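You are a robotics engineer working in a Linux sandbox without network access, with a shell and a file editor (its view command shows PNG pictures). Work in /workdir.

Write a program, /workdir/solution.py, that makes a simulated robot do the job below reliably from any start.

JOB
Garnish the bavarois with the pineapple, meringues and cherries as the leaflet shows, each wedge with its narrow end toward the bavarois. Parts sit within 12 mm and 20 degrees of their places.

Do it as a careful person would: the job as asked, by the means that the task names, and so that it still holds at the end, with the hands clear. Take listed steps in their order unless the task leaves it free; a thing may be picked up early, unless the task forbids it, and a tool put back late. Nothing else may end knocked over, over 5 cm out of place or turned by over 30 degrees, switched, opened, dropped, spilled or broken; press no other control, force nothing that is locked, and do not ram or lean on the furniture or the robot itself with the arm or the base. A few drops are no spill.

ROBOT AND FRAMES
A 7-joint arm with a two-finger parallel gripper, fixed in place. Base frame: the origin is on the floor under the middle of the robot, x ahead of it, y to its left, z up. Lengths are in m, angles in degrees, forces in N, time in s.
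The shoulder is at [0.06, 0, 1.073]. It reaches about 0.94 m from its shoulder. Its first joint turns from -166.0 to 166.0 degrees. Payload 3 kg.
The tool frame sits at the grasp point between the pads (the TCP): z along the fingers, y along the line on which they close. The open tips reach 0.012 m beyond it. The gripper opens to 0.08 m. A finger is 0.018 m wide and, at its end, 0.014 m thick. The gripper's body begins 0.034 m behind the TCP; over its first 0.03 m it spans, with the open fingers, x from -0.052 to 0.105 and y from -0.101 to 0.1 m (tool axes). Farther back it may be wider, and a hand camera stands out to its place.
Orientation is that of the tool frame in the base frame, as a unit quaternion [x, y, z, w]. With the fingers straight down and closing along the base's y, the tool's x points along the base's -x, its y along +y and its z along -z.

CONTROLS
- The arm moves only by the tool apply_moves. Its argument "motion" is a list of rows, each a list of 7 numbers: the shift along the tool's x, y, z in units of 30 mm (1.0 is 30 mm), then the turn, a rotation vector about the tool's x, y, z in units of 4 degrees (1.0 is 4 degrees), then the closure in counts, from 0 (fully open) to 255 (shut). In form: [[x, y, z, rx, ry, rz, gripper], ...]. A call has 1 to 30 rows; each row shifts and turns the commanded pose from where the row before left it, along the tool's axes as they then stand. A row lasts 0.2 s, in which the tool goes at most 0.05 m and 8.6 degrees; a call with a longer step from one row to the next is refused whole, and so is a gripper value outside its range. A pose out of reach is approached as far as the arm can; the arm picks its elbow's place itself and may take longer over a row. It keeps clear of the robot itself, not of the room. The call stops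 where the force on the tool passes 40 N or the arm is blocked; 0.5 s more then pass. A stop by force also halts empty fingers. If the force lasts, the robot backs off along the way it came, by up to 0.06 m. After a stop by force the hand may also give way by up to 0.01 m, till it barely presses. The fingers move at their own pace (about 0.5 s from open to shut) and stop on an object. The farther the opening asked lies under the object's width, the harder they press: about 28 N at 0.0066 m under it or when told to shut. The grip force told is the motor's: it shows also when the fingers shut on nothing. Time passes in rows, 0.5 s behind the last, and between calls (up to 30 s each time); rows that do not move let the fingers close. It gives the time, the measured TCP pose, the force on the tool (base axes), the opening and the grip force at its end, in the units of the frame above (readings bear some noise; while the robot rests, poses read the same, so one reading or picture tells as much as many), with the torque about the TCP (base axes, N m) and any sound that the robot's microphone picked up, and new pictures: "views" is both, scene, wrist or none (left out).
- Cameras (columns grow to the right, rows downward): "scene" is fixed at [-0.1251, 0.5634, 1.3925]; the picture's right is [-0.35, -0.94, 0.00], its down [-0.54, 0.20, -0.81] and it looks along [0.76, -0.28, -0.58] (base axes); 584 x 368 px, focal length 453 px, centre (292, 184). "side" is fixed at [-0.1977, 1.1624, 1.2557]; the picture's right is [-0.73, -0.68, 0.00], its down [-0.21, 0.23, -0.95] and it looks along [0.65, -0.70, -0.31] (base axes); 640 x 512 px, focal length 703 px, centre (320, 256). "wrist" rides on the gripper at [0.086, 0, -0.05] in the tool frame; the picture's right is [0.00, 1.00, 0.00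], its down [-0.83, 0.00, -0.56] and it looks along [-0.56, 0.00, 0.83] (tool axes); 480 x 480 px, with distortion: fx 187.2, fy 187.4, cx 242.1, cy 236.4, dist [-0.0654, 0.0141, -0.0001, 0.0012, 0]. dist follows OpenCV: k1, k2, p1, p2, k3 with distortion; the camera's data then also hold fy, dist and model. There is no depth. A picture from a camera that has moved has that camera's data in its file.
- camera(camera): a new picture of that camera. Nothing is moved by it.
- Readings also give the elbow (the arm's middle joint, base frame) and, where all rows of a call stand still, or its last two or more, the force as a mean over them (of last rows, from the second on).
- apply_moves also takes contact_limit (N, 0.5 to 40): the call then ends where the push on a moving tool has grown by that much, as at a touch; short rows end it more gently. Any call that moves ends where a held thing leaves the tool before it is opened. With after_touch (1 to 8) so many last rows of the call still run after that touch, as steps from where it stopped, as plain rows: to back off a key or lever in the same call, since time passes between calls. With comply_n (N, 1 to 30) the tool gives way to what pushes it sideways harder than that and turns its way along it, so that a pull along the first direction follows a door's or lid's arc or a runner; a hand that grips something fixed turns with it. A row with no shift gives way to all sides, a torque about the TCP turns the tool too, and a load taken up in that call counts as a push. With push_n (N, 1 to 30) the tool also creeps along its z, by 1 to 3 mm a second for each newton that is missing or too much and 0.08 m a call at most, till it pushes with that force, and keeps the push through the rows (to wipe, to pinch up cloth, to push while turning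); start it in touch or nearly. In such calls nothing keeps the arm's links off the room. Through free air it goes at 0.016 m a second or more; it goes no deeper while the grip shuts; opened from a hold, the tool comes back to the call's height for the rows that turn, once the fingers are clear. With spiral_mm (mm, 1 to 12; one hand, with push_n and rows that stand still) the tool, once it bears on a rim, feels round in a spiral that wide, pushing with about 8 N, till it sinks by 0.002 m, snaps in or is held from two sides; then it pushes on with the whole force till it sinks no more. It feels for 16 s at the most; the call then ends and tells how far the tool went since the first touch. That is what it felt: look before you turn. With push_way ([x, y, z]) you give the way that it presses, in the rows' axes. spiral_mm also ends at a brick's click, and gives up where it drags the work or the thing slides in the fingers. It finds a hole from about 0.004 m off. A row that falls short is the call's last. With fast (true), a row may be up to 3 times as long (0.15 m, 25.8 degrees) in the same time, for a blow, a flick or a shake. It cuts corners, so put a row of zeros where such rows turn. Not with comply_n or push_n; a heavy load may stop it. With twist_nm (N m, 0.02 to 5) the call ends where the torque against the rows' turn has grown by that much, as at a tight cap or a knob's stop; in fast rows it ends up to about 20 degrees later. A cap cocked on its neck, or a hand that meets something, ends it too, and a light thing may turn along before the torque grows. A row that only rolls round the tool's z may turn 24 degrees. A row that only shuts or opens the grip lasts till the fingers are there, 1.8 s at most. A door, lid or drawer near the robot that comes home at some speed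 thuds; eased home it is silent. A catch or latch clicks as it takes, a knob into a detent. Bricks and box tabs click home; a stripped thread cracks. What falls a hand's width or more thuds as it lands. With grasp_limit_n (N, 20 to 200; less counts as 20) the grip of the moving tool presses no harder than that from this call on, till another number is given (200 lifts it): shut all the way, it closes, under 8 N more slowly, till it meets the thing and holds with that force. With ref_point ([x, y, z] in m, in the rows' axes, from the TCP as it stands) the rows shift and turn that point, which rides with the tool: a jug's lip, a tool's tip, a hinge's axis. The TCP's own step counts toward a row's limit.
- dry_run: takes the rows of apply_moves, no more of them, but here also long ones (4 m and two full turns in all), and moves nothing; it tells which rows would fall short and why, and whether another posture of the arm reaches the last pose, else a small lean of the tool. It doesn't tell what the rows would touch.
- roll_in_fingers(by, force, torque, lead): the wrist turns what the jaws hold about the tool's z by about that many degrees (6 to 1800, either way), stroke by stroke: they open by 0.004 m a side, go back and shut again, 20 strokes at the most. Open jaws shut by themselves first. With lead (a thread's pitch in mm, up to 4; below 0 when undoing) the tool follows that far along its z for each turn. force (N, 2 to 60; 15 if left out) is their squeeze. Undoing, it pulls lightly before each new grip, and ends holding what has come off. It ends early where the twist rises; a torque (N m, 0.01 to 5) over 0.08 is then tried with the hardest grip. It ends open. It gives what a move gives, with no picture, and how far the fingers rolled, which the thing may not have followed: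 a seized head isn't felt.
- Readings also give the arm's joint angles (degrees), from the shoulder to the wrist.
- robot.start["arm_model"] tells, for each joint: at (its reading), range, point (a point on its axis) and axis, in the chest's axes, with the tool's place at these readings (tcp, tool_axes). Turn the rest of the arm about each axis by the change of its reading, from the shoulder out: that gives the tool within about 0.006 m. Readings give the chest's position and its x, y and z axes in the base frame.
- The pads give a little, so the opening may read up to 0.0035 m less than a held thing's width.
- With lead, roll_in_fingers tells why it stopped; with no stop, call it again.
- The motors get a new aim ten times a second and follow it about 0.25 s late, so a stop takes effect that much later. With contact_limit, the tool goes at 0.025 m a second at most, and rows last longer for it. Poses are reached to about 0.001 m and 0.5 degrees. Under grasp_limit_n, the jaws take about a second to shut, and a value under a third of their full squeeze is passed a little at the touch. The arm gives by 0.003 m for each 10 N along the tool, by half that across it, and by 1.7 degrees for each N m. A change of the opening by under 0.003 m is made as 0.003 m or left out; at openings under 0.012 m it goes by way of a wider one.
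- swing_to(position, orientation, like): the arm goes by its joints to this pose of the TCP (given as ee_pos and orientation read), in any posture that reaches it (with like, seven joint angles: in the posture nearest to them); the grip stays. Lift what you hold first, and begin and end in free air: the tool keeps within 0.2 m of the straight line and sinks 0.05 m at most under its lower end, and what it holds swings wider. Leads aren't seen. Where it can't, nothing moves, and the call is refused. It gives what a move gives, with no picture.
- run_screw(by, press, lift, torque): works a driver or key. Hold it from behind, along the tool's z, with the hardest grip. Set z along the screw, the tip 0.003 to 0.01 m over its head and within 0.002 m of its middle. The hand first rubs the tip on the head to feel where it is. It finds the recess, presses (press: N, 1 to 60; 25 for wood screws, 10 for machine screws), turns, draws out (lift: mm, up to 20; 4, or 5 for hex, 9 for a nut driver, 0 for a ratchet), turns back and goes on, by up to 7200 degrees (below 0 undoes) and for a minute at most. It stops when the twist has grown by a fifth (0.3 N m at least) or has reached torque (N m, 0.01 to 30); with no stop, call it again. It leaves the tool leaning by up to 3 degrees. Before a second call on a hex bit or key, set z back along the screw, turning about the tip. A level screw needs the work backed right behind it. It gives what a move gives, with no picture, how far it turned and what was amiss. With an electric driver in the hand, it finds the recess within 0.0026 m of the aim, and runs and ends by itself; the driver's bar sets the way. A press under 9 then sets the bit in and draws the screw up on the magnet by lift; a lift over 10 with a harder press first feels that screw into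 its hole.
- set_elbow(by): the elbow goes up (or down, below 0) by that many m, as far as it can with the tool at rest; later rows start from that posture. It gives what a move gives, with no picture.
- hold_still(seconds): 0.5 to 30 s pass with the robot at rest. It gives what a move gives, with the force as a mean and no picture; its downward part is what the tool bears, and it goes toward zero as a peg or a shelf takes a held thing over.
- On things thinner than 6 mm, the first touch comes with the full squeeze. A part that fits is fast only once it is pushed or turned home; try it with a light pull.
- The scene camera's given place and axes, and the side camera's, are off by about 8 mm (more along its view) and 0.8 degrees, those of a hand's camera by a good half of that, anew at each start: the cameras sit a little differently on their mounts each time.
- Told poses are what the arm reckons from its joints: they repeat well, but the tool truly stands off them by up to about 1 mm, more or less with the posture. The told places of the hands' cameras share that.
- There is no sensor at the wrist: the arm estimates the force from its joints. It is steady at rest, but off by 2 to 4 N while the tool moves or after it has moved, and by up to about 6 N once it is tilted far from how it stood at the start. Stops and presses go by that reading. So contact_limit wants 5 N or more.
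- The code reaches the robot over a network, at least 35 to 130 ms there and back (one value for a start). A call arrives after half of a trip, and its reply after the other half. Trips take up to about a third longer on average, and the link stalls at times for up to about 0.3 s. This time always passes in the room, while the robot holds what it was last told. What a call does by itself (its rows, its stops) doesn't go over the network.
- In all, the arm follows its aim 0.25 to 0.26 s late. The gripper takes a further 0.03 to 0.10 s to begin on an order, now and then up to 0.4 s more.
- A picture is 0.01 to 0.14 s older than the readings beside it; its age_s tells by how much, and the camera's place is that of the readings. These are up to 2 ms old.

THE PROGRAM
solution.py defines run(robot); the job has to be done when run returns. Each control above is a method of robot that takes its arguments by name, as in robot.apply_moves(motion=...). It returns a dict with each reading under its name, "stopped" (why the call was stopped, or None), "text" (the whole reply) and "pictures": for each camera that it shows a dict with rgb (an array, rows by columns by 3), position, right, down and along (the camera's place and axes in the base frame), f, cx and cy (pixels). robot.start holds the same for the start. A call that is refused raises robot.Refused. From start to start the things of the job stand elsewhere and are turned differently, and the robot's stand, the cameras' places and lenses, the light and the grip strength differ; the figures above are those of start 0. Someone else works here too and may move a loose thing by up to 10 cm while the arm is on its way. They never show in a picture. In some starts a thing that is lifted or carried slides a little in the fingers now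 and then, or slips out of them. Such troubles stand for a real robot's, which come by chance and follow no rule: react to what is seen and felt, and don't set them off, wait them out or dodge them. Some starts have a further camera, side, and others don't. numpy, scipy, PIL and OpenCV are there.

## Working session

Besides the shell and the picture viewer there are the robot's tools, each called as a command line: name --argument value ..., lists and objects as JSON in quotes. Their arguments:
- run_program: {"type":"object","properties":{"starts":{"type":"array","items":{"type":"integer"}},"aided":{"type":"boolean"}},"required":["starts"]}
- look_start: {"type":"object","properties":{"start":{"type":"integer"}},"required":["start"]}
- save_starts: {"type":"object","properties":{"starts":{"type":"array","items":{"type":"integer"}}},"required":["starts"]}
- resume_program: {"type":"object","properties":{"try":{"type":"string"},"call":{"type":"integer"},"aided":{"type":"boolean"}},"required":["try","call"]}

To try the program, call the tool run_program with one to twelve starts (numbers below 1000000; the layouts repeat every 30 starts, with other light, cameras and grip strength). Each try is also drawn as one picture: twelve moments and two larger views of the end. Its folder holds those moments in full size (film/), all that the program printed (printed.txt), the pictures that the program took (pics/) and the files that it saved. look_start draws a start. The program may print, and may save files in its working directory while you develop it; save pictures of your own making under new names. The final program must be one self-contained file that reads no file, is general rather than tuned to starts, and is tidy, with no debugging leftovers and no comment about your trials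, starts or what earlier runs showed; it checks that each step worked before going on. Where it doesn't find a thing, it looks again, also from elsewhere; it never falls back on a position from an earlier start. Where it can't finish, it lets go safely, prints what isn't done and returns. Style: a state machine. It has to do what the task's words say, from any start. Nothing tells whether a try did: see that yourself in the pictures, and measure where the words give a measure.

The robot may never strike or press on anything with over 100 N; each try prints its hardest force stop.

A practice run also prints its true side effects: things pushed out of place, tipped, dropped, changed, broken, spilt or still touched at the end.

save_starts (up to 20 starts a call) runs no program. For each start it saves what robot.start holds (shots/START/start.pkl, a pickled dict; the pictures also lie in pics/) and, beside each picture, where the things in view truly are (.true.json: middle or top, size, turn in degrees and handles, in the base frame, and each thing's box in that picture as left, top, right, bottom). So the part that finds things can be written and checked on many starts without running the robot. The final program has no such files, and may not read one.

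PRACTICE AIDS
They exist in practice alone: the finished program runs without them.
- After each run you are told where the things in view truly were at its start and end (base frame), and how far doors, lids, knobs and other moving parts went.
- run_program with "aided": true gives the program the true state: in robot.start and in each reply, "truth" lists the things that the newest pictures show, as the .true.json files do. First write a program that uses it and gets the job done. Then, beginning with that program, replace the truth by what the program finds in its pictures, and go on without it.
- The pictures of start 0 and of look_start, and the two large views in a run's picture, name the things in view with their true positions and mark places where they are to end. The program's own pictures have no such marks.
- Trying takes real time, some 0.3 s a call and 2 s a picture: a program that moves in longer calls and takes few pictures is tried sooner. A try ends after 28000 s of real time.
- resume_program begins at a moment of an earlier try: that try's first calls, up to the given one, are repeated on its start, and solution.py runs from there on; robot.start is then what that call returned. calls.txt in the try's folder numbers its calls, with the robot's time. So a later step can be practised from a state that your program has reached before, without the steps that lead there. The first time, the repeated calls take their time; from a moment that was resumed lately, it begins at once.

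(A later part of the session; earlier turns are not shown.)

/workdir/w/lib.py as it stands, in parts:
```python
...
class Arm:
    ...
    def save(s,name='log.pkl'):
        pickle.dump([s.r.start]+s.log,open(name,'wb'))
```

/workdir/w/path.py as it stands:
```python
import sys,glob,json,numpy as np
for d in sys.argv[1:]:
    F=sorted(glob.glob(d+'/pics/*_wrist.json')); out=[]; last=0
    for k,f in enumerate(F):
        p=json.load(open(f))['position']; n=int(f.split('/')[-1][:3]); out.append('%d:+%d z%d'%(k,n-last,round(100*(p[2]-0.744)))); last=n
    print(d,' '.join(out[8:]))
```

View /workdir/runs/068_start606016/film.png

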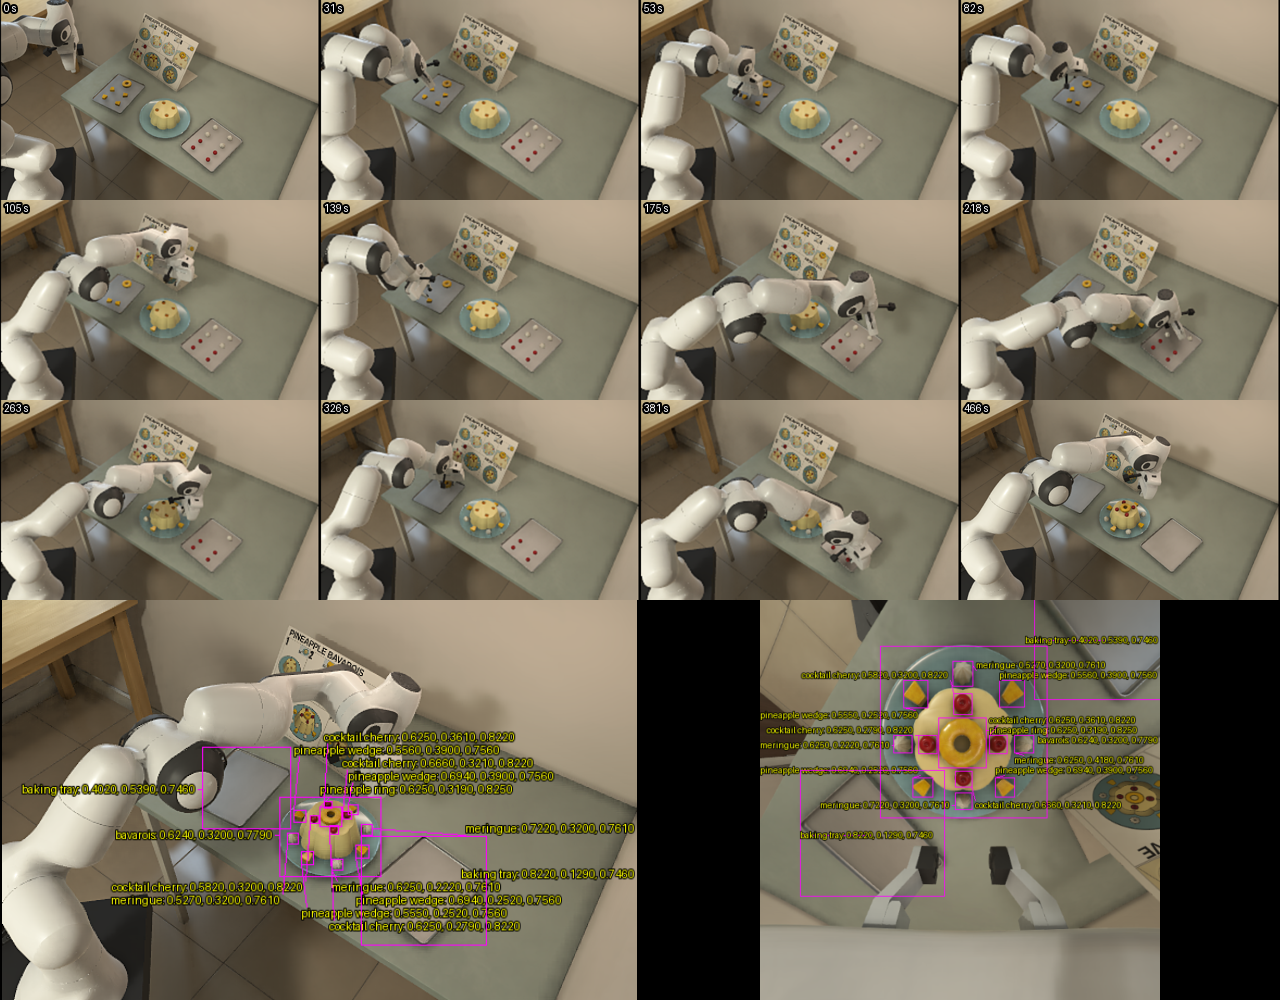

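```bash
cd /workdir && ls runs/068_start606016/film; for d in runs/068*; do cmp $d/solution.py solution.py && echo same; done | sort | uniq -c; tail -4 runs/068_start606016/calls.txt
```

```text
00_0s.png
01_31s.png
02_53s.png
03_82s.png
04_105s.png
05_139s.png
06_175s.png
07_218s.png
08_263s.png
09_326s.png
10_381s.png
11_466s.png
     12 same
285 463.1 s apply_moves
286 464.4 s apply_moves
287 466.4 s apply_moves
288 466.4 s camera
```

```bash
cd /workdir && cat w/odd.py; for s in 202022 404033 606016 808039 101007; do echo "== $s"; ls runs/068_start$s/pics | grep png | sed -n 1,24p | tr '\n' ' '; echo; done
```

```text
# odd.py RUNDIRS : count of pictures and the looks that differ from the nominal hover/near/check pattern
import sys,subprocess,re
for l in subprocess.run(['python3','/workdir/w/path.py']+sys.argv[1:],capture_output=True,text=True).stdout.strip().split('\n'):
    name=l.split()[0]; v=[(int(a),int(b),int(c)) for a,b,c in re.findall(r'(\d+):\+(\d+) z(\d+)',l)]
    odd=[x for i,x in enumerate(v) if x[0]>10 and (19<=x[2]<=24 or (x[1]>10 and x[2]<25) or (x[1]<8 and x[2]>=25))]
    print(name[9:],v[-1][0],' '.join('%d:+%d z%d'%x for x in odd))
== 202022
000_scene.png 000_side.png 000_wrist.png 002_wrist.png 005_wrist.png 007_wrist.png 010_wrist.png 012_wrist.png 015_wrist.png 018_wrist.png 023_wrist.png 025_wrist.png 028_wrist.png 030_wrist.png 033_wrist.png 035_wrist.png 050_wrist.png 053_wrist.png 055_wrist.png 072_wrist.png 076_wrist.png 078_wrist.png 094_wrist.png 096_wrist.png 
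== 404033
000_scene.png 000_side.png 000_wrist.png 002_wrist.png 005_wrist.png 008_wrist.png 012_wrist.png 016_wrist.png 020_wrist.png 024_wrist.png 028_wrist.png 030_wrist.png 033_wrist.png 035_wrist.png 039_wrist.png 042_wrist.png 057_wrist.png 059_wrist.png 062_wrist.png 077_wrist.png 079_wrist.png 082_wrist.png 099_wrist.png 102_wrist.png 
== 606016
000_scene.png 000_side.png 000_wrist.png 002_wrist.png 006_wrist.png 009_wrist.png 011_wrist.png 014_wrist.png 016_wrist.png 019_wrist.png 022_wrist.png 024_wrist.png 027_wrist.png 029_wrist.png 044_wrist.png 046_wrist.png 049_wrist.png 052_wrist.png 054_wrist.png 069_wrist.png 071_wrist.png 074_wrist.png 091_wrist.png 094_wrist.png 
== 808039
000_scene.png 000_side.png 000_wrist.png 002_wrist.png 005_wrist.png 007_wrist.png 010_wrist.png 014_wrist.png 017_wrist.png 020_wrist.png 025_wrist.png 027_wrist.png 030_wrist.png 032_wrist.png 047_wrist.png 051_wrist.png 054_wrist.png 057_wrist.png 059_wrist.png 074_wrist.png 077_wrist.png 079_wrist.png 093_wrist.png 096_wrist.png 
== 101007
000_scene.png 000_side.png 000_wrist.png 002_wrist.png 005_wrist.png 007_wrist.png 010_wrist.png 012_wrist.png 016_wrist.png 019_wrist.png 022_wrist.png 024_wrist.png 027_wrist.png 029_wrist.png 044_wrist.png 048_wrist.png 050_wrist.png 066_wrist.png 068_wrist.png 071_wrist.png 085_wrist.png 088_wrist.png 091_wrist.png 105_wrist.png 
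```

```bash
cd /workdir && grep -n -E "^class |^def |    def " solution.py
```

```text
43:def unit(angle):
49:def bearing(vector):
53:def wrap(angle, low=-180.0):
57:def line_angle(angle):
62:def level_distance(a, b):
66:def first(pair):
70:def at_height(point, z):
74:def revolved(profile):
81:class Kind:
110:class Part:
118:    def fallen(self):
122:    def directed(self):
127:    def rotation(self):
130:    def placed(self, points):
135:    def matches(self, other, slack=PLACE_SLACK, turn_slack=TURN_SLACK):
144:def on_table(part):
149:class Site:
154:    def local(self, points):
160:class World:
168:    def places(self, kind):
179:    def open_places(self, kind):
182:    def loose_parts(self, kind):
185:    def missing(self, kind):
188:    def lost(self, kind):
192:    def tray_margin(self, point):
196:    def top_under(self, point):
200:    def floor_under(self, point):
221:class Pose:
232:    def axes(self):
239:    def turn(self):
243:    def raised(self, by):
246:    def at(self, z):
250:def facing_back(pos, turn=0.0, lean=0.0):
254:def interpolate(a, b, step, turn_step):
256:    def polar(pose):
272:def penalty(margin, scale):
277:def posture_cost(pose):
295:def box_points(xs, ys, zs):
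300:def finger_points(opening):
317:def cylinder_distance(points, middle, radius, top):
322:def bavarois_distance(points, plate):
327:def leaflet_distance(points, leaflet):
336:def rim_distance(points, tray):
342:def plate_rim_distance(points, plate):
349:def clearance_cost(world, pose, opening, handled=None):
380:def open_width(kind):
384:def grasp_pose(part, heading, lean, tip_gap, shift=0.0):
391:def overlook(pick, rise):
396:def grasp_cost(world, pose, kind, handled):
406:def grasp_options(world, site, handled, hemmed_in=False):
426:class Transfer:
434:def cheapest(transfers):
438:def direct_transfer(part, place, picks, puts):
443:def free_spots(world, part):
452:def relay_transfer(world, part, place, puts):
464:def transfer_toward(world, part, place, puts):
469:def righting_transfer(world, part):
482:def transfers_in_order(world, kind):
498:def plan_transfer(world, kind):
503:def vantage(world, current, target, height, opening):
516:def route(world, start, goal, opening):
541:def smooth(image, sigma):
545:def ramp(values, low, high):
549:def closed(image, span):
554:def over_ground(values, low, high, span):
560:def pixels_at(image, pixels, fill=0.0):
567:def level_grid(middle, half, cell):
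574:def ring_mean(image, inner, outer, cell):
581:def peak(scores):
585:class View:
591:    def __init__(self, picture, mount=np.zeros(6)):
599:    def mounted(self, mount):
605:    def project(self, points):
621:    def sample(self, image, points, fill=0.0):
624:    def cover(self, points):
637:def wrist_view(reading, mount):
654:def find_plate(view, middle, half):
665:def find_hollows(view, middle):
690:def calibrate(sightings):
694:    def misfit(values):
713:def leaflet_face(leaflet, marks):
720:def leaflet_points(leaflet):
725:def find_leaflet(view, plate):
733:    def best_of(grid, yaw):
747:def find_tray(view, near):
757:    def best_of(middles, yaw):
793:def likeness(view, kind):
807:def outline(view, part, above=0.0, count=48):
821:def rosette_scores(view, image, part, shifts):
840:def outline_scores(view, image, part, shifts, above=0.0):
846:    def across(channel, out):
849:    def edge(out):
868:def expected(part, known):
872:def fit_part(view, image, part, known):
874:    def fit(start, turn, half, step):
882:    def merit(result):      # from some sides a wedge has the same outline either way round
893:def fit_stance(view, image, part, known):
903:def likely_spots(view, image, kind, middle, half):
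921:def find_parts(view, kind, middle, half, floor=None, known=(), lost=False):
937:def exposure(view, part):
946:def credible(world, view, score, part):
956:def refuted(world, part):
962:def overlap(a, b):
966:def find_among(view, neighbours, parts):
975:def observe(world, view):
982:    def scan(kinds, level, half, floor, parts):
1006:    def rank(fit):
1022:def tray_hints(world, view):
1045:class Hand:
1048:    def __init__(self, robot):
1055:    def measured(self):
1059:    def pose(self):
1065:    def opening(self):
1069:    def force(self):
1074:    def twist(self):
1079:    def wound_up(self):
1083:    def still_row(self):
1086:    def send(self, rows, **options):
1097:    def move(self, way, step=0.035, **options):
1112:    def raise_elbow(self):
1115:    def unwind(self, goal):
1122:    def lower(self, goal):
1130:    def ask_opening(self, opening):
1134:    def grip(self, opening):
1141:    def nip(self):
1152:    def take(self, part):
1165:    def look(self):
1174:class State(Enum):
1197:class Job:
1200:    def __init__(self, robot):
1208:    def run(self):
1221:    def report(self):
1230:    def travel(self, goal, opening):
1239:    def stand_back(self, target, turn=0.0):
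1245:    def look_from_afar(self, target, turn=0.0):
1250:    def look_down_at(self, target, height):
1258:    def survey(self, target, height):
1263:    def sight_part(self, slack, turn_slack):
1268:    def aim_at(self, part):
1278:    def find_plate(self):
1293:    def locate_leaflet(self):
1301:    def measure_plate(self):
1318:    def find_trays(self):
1336:    def choose(self):
1346:    def search(self):
1364:    def approach(self):
1375:    def align(self):
1389:    def grasp(self):
1401:    def carry(self):
1405:    def place(self):
1413:    def inspect(self):
1432:    def recover(self):
1441:    def let_go(self):
1451:    def finish(self):
1460:def run(robot):
```

```bash
cd /workdir && sed -n 1170,1461p solution.py
```

```text
# --------------------------------------------------------------------------
# The job
# --------------------------------------------------------------------------

class State(Enum):
    FIND_PLATE = auto()
    MEASURE_PLATE = auto()
    FIND_TRAYS = auto()
    CHOOSE = auto()
    SEARCH = auto()
    APPROACH = auto()
    ALIGN = auto()
    GRASP = auto()
    CARRY = auto()
    PLACE = auto()
    INSPECT = auto()
    RECOVER = auto()
    FINISH = auto()
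    DONE = auto()


MAX_VISITS = {State.FIND_PLATE: 3, State.FIND_TRAYS: 3, State.SEARCH: 12, State.APPROACH: 60,
              State.GRASP: 30, State.RECOVER: 15, State.INSPECT: 60}
SAFE_Z = 1.08                   # over everything on the table
CLOSE_VIEW, TRAY_VIEW, PLATE_VIEW = 0.16, 0.20, 0.27    # camera heights


class Job:
    """Each state is a method of the same name that gives the next state."""

    def __init__(self, robot):
        self.robot, self.hand, self.world = robot, Hand(robot), World()
        self.visits = Counter()
        self.kind = None            # of the step in hand
        self.transfer = None
        self.searched = set()       # kinds that were searched for in vain since one of them was last moved
        self.overview = None

    def run(self):
        state = State.FIND_PLATE
        while state is not State.DONE:
            self.visits[state] += 1
            if self.visits[state] > MAX_VISITS.get(state, np.inf):
                state = State.FINISH
            try:
                state = getattr(self, state.name.lower())()
            except self.robot.Refused as refusal:
                print(f"The robot refused a call: {refusal}")
                state = State.DONE if state is State.FINISH else State.FINISH
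        print(self.report())

    def report(self):
        if self.world.plate is None:
            return "Not done: the bavarois was not found."
        undone = [f"{len(places)} of {kind.count} ({kind.name})" for kind in STEPS
                  if (places := self.world.open_places(kind))]
        return "Not done; still to be placed: " + ", ".join(undone) + "." if undone else "The bavarois is garnished."

    # ---- Moving and looking

    def travel(self, goal, opening):
        """Go to this pose clear of everything, with the arm kept from winding up; tells whether that worked."""
        hand = self.hand
        if hand.twist > 25.0:
            hand.raise_elbow()
        if hand.wound_up and not hand.held:
            hand.unwind(self.stand_back(self.world.plate.pos))
        return hand.move(route(self.world, hand.pose, goal, opening))

    def stand_back(self, target, turn=0.0):
        """Go high up, short of this point; gives the pose aimed at."""
        goal = facing_back(at_height(target, SAFE_Z) - 0.16 * unit(bearing(target - SHOULDER)), turn)
        self.hand.move([self.hand.pose.at(max(SAFE_Z, self.hand.pose.pos[2])), goal])
        return goal

    def look_from_afar(self, target, turn=0.0):
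        self.hand.ask_opening(MAX_OPENING)
        self.stand_back(target, turn)
        return self.hand.look()

    def look_down_at(self, target, height):
        """The picture from over this point, or None if the camera can't get there."""
        pose = vantage(self.world, self.hand.pose, at_height(target, TRAY_Z), height, self.hand.opening)
        if pose is None:
            return None
        self.travel(pose, self.hand.opening)
        return self.hand.look()

    def survey(self, target, height):
        """Look from over this point, and give the parts that are seen."""
        view = self.look_down_at(target, height)
        return observe(self.world, view) if view else []

    def sight_part(self, slack, turn_slack):
        """Look, and give the part of the transfer as far as is known now, if that is about where it was."""
        observe(self.world, self.hand.look())
        return next((part for part in self.world.parts if part.matches(self.transfer.part, slack, turn_slack)), None)

    def aim_at(self, part):
        """Shift the grasp along with a better measure of its part; tells whether it is still free."""
        old, pick = self.transfer.part, self.transfer.pick
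        turn = line_angle(part.yaw - old.yaw) if part.directed else 0.0
        pick = Pose(pick.pos + part.pos - old.pos, pick.heading + turn, pick.lean)
        self.transfer = replace(self.transfer, part=part, pick=pick)
        return np.isfinite(grasp_cost(self.world, pick, part.kind, part))

    # ---- Getting to know the table

    def find_plate(self):
        seen = [find_plate(View(picture), SHOULDER, 0.95) for picture in self.robot.start["pictures"].values()]
        guesses = [middle for score, middle in sorted(seen, key=first, reverse=True) if score > PLATE_SCORE]
        for guess in guesses + [SHOULDER + 0.6 * unit(a) for a in (0.0, 45.0, 90.0, -45.0, -90.0)]:
            view = self.look_from_afar(guess)
            score, middle = find_plate(view, guess, 0.3)
            if score > PLATE_SCORE and level_distance(middle, guess) > 0.08:
                view = self.look_from_afar(middle)
                score, middle = find_plate(view, middle, 0.08)
            if score > PLATE_SCORE:
                self.world.plate, self.overview = Site(middle), view
                self.locate_leaflet()
                return State.MEASURE_PLATE
        return State.FINISH

    def locate_leaflet(self):
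        for turn in (0.0, 40.0, -40.0):
            view = self.look_from_afar(self.world.plate.pos, turn) if turn else self.overview
            score, site = find_leaflet(view, self.world.plate)
            if score > LEAFLET_SCORE:
                self.world.leaflet = site
                return

    def measure_plate(self):
        """See the hollows from all sides, which also tells how the hand's camera truly sits."""
        sightings = []
        for turn, z in ((-80.0, 0.90), (0.0, 0.93), (90.0, 0.88), (180.0, 0.91)):
            self.travel(facing_back(at_height(self.world.plate.pos, z), turn), MAX_OPENING)
            view = self.hand.look()
            hollows = find_hollows(view, self.world.plate.pos)
            if hollows:
                sightings.append((view, *hollows))
        if len(sightings) >= 3:
            mount, site, misfit = calibrate(sightings)
            if misfit < 1.0:
                self.hand.mount, self.world.plate = mount, site
                self.overview.mounted(mount)
                return State.FIND_TRAYS
        return State.FIND_PLATE

    def find_trays(self):
        """Each tray is looked for where the overview shows most of its garnishes."""
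        world = self.world
        for hint in tray_hints(world, self.overview):
            if len(world.trays) == 2 or any(level_distance(hint, tray.pos) < 0.16 for tray in world.trays):
                continue
            view = self.look_down_at(hint, TRAY_VIEW + 0.04)
            score, tray = find_tray(view, hint) if view else (0.0, None)
            if score > TRAY_SCORE:
                world.trays.append(tray)
                self.survey(tray.pos, TRAY_VIEW)
        if len(world.trays) == 2:
            return State.CHOOSE
        self.overview = self.look_from_afar(world.plate.pos, 50.0 * (-1) ** self.visits[State.FIND_TRAYS])
        return State.FIND_TRAYS

    # ---- Garnishing

    def choose(self):
        """Take up the first step that is open and can be gone on with."""
        for kind in filter(self.world.open_places, STEPS):
            self.kind, self.transfer = kind, plan_transfer(self.world, kind)
            if kind not in self.searched and (self.world.missing(kind) > 0 or not self.transfer):
                return State.SEARCH
            if self.transfer:
                return State.APPROACH
        return State.FINISH

    def search(self):
        """Look for a part that is missing or can't be taken: where it was last, on plate and trays, then all round."""
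        world, kind, middle = self.world, self.kind, self.world.plate.pos
        traces = [part.pos for part in reversed(world.traces) if part.kind is kind][:3]
        near = [(pos, height) for height in (TRAY_VIEW, CLOSE_VIEW) for pos in traces]
        trays = [(tray.pos, TRAY_VIEW) for tray in world.trays]
        sides = [(middle + 0.12 * unit(a), CLOSE_VIEW) for a in world.plate.yaw + np.arange(22.5, 360.0, 90.0)]
        table = [(middle + r * unit(a), PLATE_VIEW) for r in (0.25, 0.45) for a in np.arange(0.0, 360.0, 45.0)]
        for target, height in near + [(middle, PLATE_VIEW)] + trays + sides + table:
            if level_distance(target, SHOULDER) > STAND_RADIUS:
                for part in self.survey(target, height):
                    if part.kind is kind and on_table(part):    # or on the floor beyond its edge
                        self.survey(part.pos, CLOSE_VIEW)
            if world.missing(kind) <= 0 and (not world.open_places(kind) or plan_transfer(world, kind)):
                return State.CHOOSE
        self.searched.add(kind)
        return State.CHOOSE

    def approach(self):
        opening = open_width(self.kind)
        self.hand.ask_opening(opening)
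        if not self.travel(overlook(self.transfer.pick, HOVER), opening):
            return State.RECOVER
        part = self.sight_part(0.006, 10.0)
        if part is None or part not in self.world.loose_parts(self.kind) or not self.aim_at(part):
            self.world.balks.append(self.transfer.pick)
            return State.CHOOSE
        return State.ALIGN

    def align(self):
        """From just over the part, check that it still lies where the last look showed it."""
        if not self.hand.move([overlook(self.transfer.pick, self.kind.height + 0.004)], 0.015):
            return State.RECOVER
        before = self.transfer.part
        part = self.sight_part(0.004, 6.0)
        if part is not None:
            part.pos = (part.pos + before.pos) / 2
            if self.aim_at(part):
                return State.GRASP
        self.world.balks.append(self.transfer.pick)
        self.hand.move([self.hand.pose.raised(0.03)], 0.015)
        return State.CHOOSE

    def grasp(self):
        hand, pick = self.hand, self.transfer.pick
        if not (hand.lower(pick) and hand.take(self.transfer.part)):
            return State.RECOVER
        self.world.parts.remove(self.transfer.part)
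        self.searched.discard(self.kind)
        for rise in (0.006, 0.025):
            lifted = hand.move([pick.raised(rise)], 0.012)
            if not hand.held or hand.force < FAINT_GRIP:
                return State.RECOVER
        return State.CARRY if lifted else State.RECOVER

    def carry(self):
        arrived = self.travel(self.transfer.put.raised(0.025), self.kind.width)
        return State.PLACE if arrived and self.hand.held else State.RECOVER

    def place(self):
        hand, put = self.hand, self.transfer.put
        hand.lower(put.raised(0.0015))
        hand.grip(open_width(self.kind))
        self.world.parts.append(replace(self.transfer.place, fall=self.transfer.part.fall))     # till it is seen
        hand.move([hand.pose.raised(0.04)], 0.015)
        return State.INSPECT

    def inspect(self):
        """Check where the plate stands and that the part is seen in its place; after the last one, that all are."""
        world, place = self.world, self.transfer.place
        if level_distance(place.pos, world.plate.pos) > PLATE_RADIUS:
            self.survey(place.pos, TRAY_VIEW)
            return State.CHOOSE
        view = self.look_down_at(world.plate.pos, PLATE_VIEW) or self.hand.look()
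        score, middle = find_plate(view, world.plate.pos, 0.15)
        if score > PLATE_SCORE and level_distance(middle, world.plate.pos) > 0.009:
            hollows = find_hollows(view, middle)
            world.plate = hollows[0] if hollows else Site(middle, world.plate.yaw)
            return State.INSPECT
        shown = observe(world, view)
        places = [place] if any(map(world.open_places, STEPS)) else sum(map(world.places, STEPS), [])
        for place in places:
            if not any(map(place.matches, shown)):
                shown += self.survey(place.pos, TRAY_VIEW)
        return State.CHOOSE

    def recover(self):
        """After a stop, a failed grip or a slip: set down what is still held, rise and look again."""
        self.let_go()
        world, here = self.world, self.hand.pose.pos
        world.balks.append(self.transfer.pick)
        world.traces.append(Part(self.kind, at_height(here, world.floor_under(here))))
        self.survey(here, TRAY_VIEW)
        return State.CHOOSE

    def let_go(self):
        hand = self.hand
        if hand.held:
            pick = self.transfer.pick
            if level_distance(hand.pose.pos, pick.pos) > 0.005:
                self.travel(pick.raised(0.025), self.kind.width)
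            hand.lower(pick.raised(0.001))
        hand.grip(open_width(self.kind))
        hand.move([hand.pose.raised(0.04)], 0.015)

    def finish(self):
        """Leave the hand empty and clear of everything."""
        if self.hand.held:
            self.let_go()
        if self.world.plate and self.hand.pose.pos[2] < TOP_Z + 0.1:
            self.travel(facing_back(at_height(self.world.plate.pos, TOP_Z + 0.15)), self.hand.opening)
        return State.DONE


def run(robot):
    Job(robot).run()
```

```bash
cd /workdir && python3 - <<'E'
from PIL import Image, ImageDraw
sets={'202022':[25,28,30,33,35],'404033':[30,33,35,39,42],'606016':[29,44,46,49,52,54],'808039':[32,47,51,54,57,59]}
W=Image.new('RGB',(6*300,4*300))
for r,(s,ns) in enumerate(sets.items()):
    for c,n in enumerate(ns):
        im=Image.open(f'runs/068_start{s}/pics/{n:03d}_wrist.png').convert('RGB').resize((300,300))
        ImageDraw.Draw(im).text((4,4),f'{s} {n}',fill=(255,0,255))
        W.paste(im,(c*300,r*300))
W.save('w/chk068.png')
E
```

```text
(no output)
```

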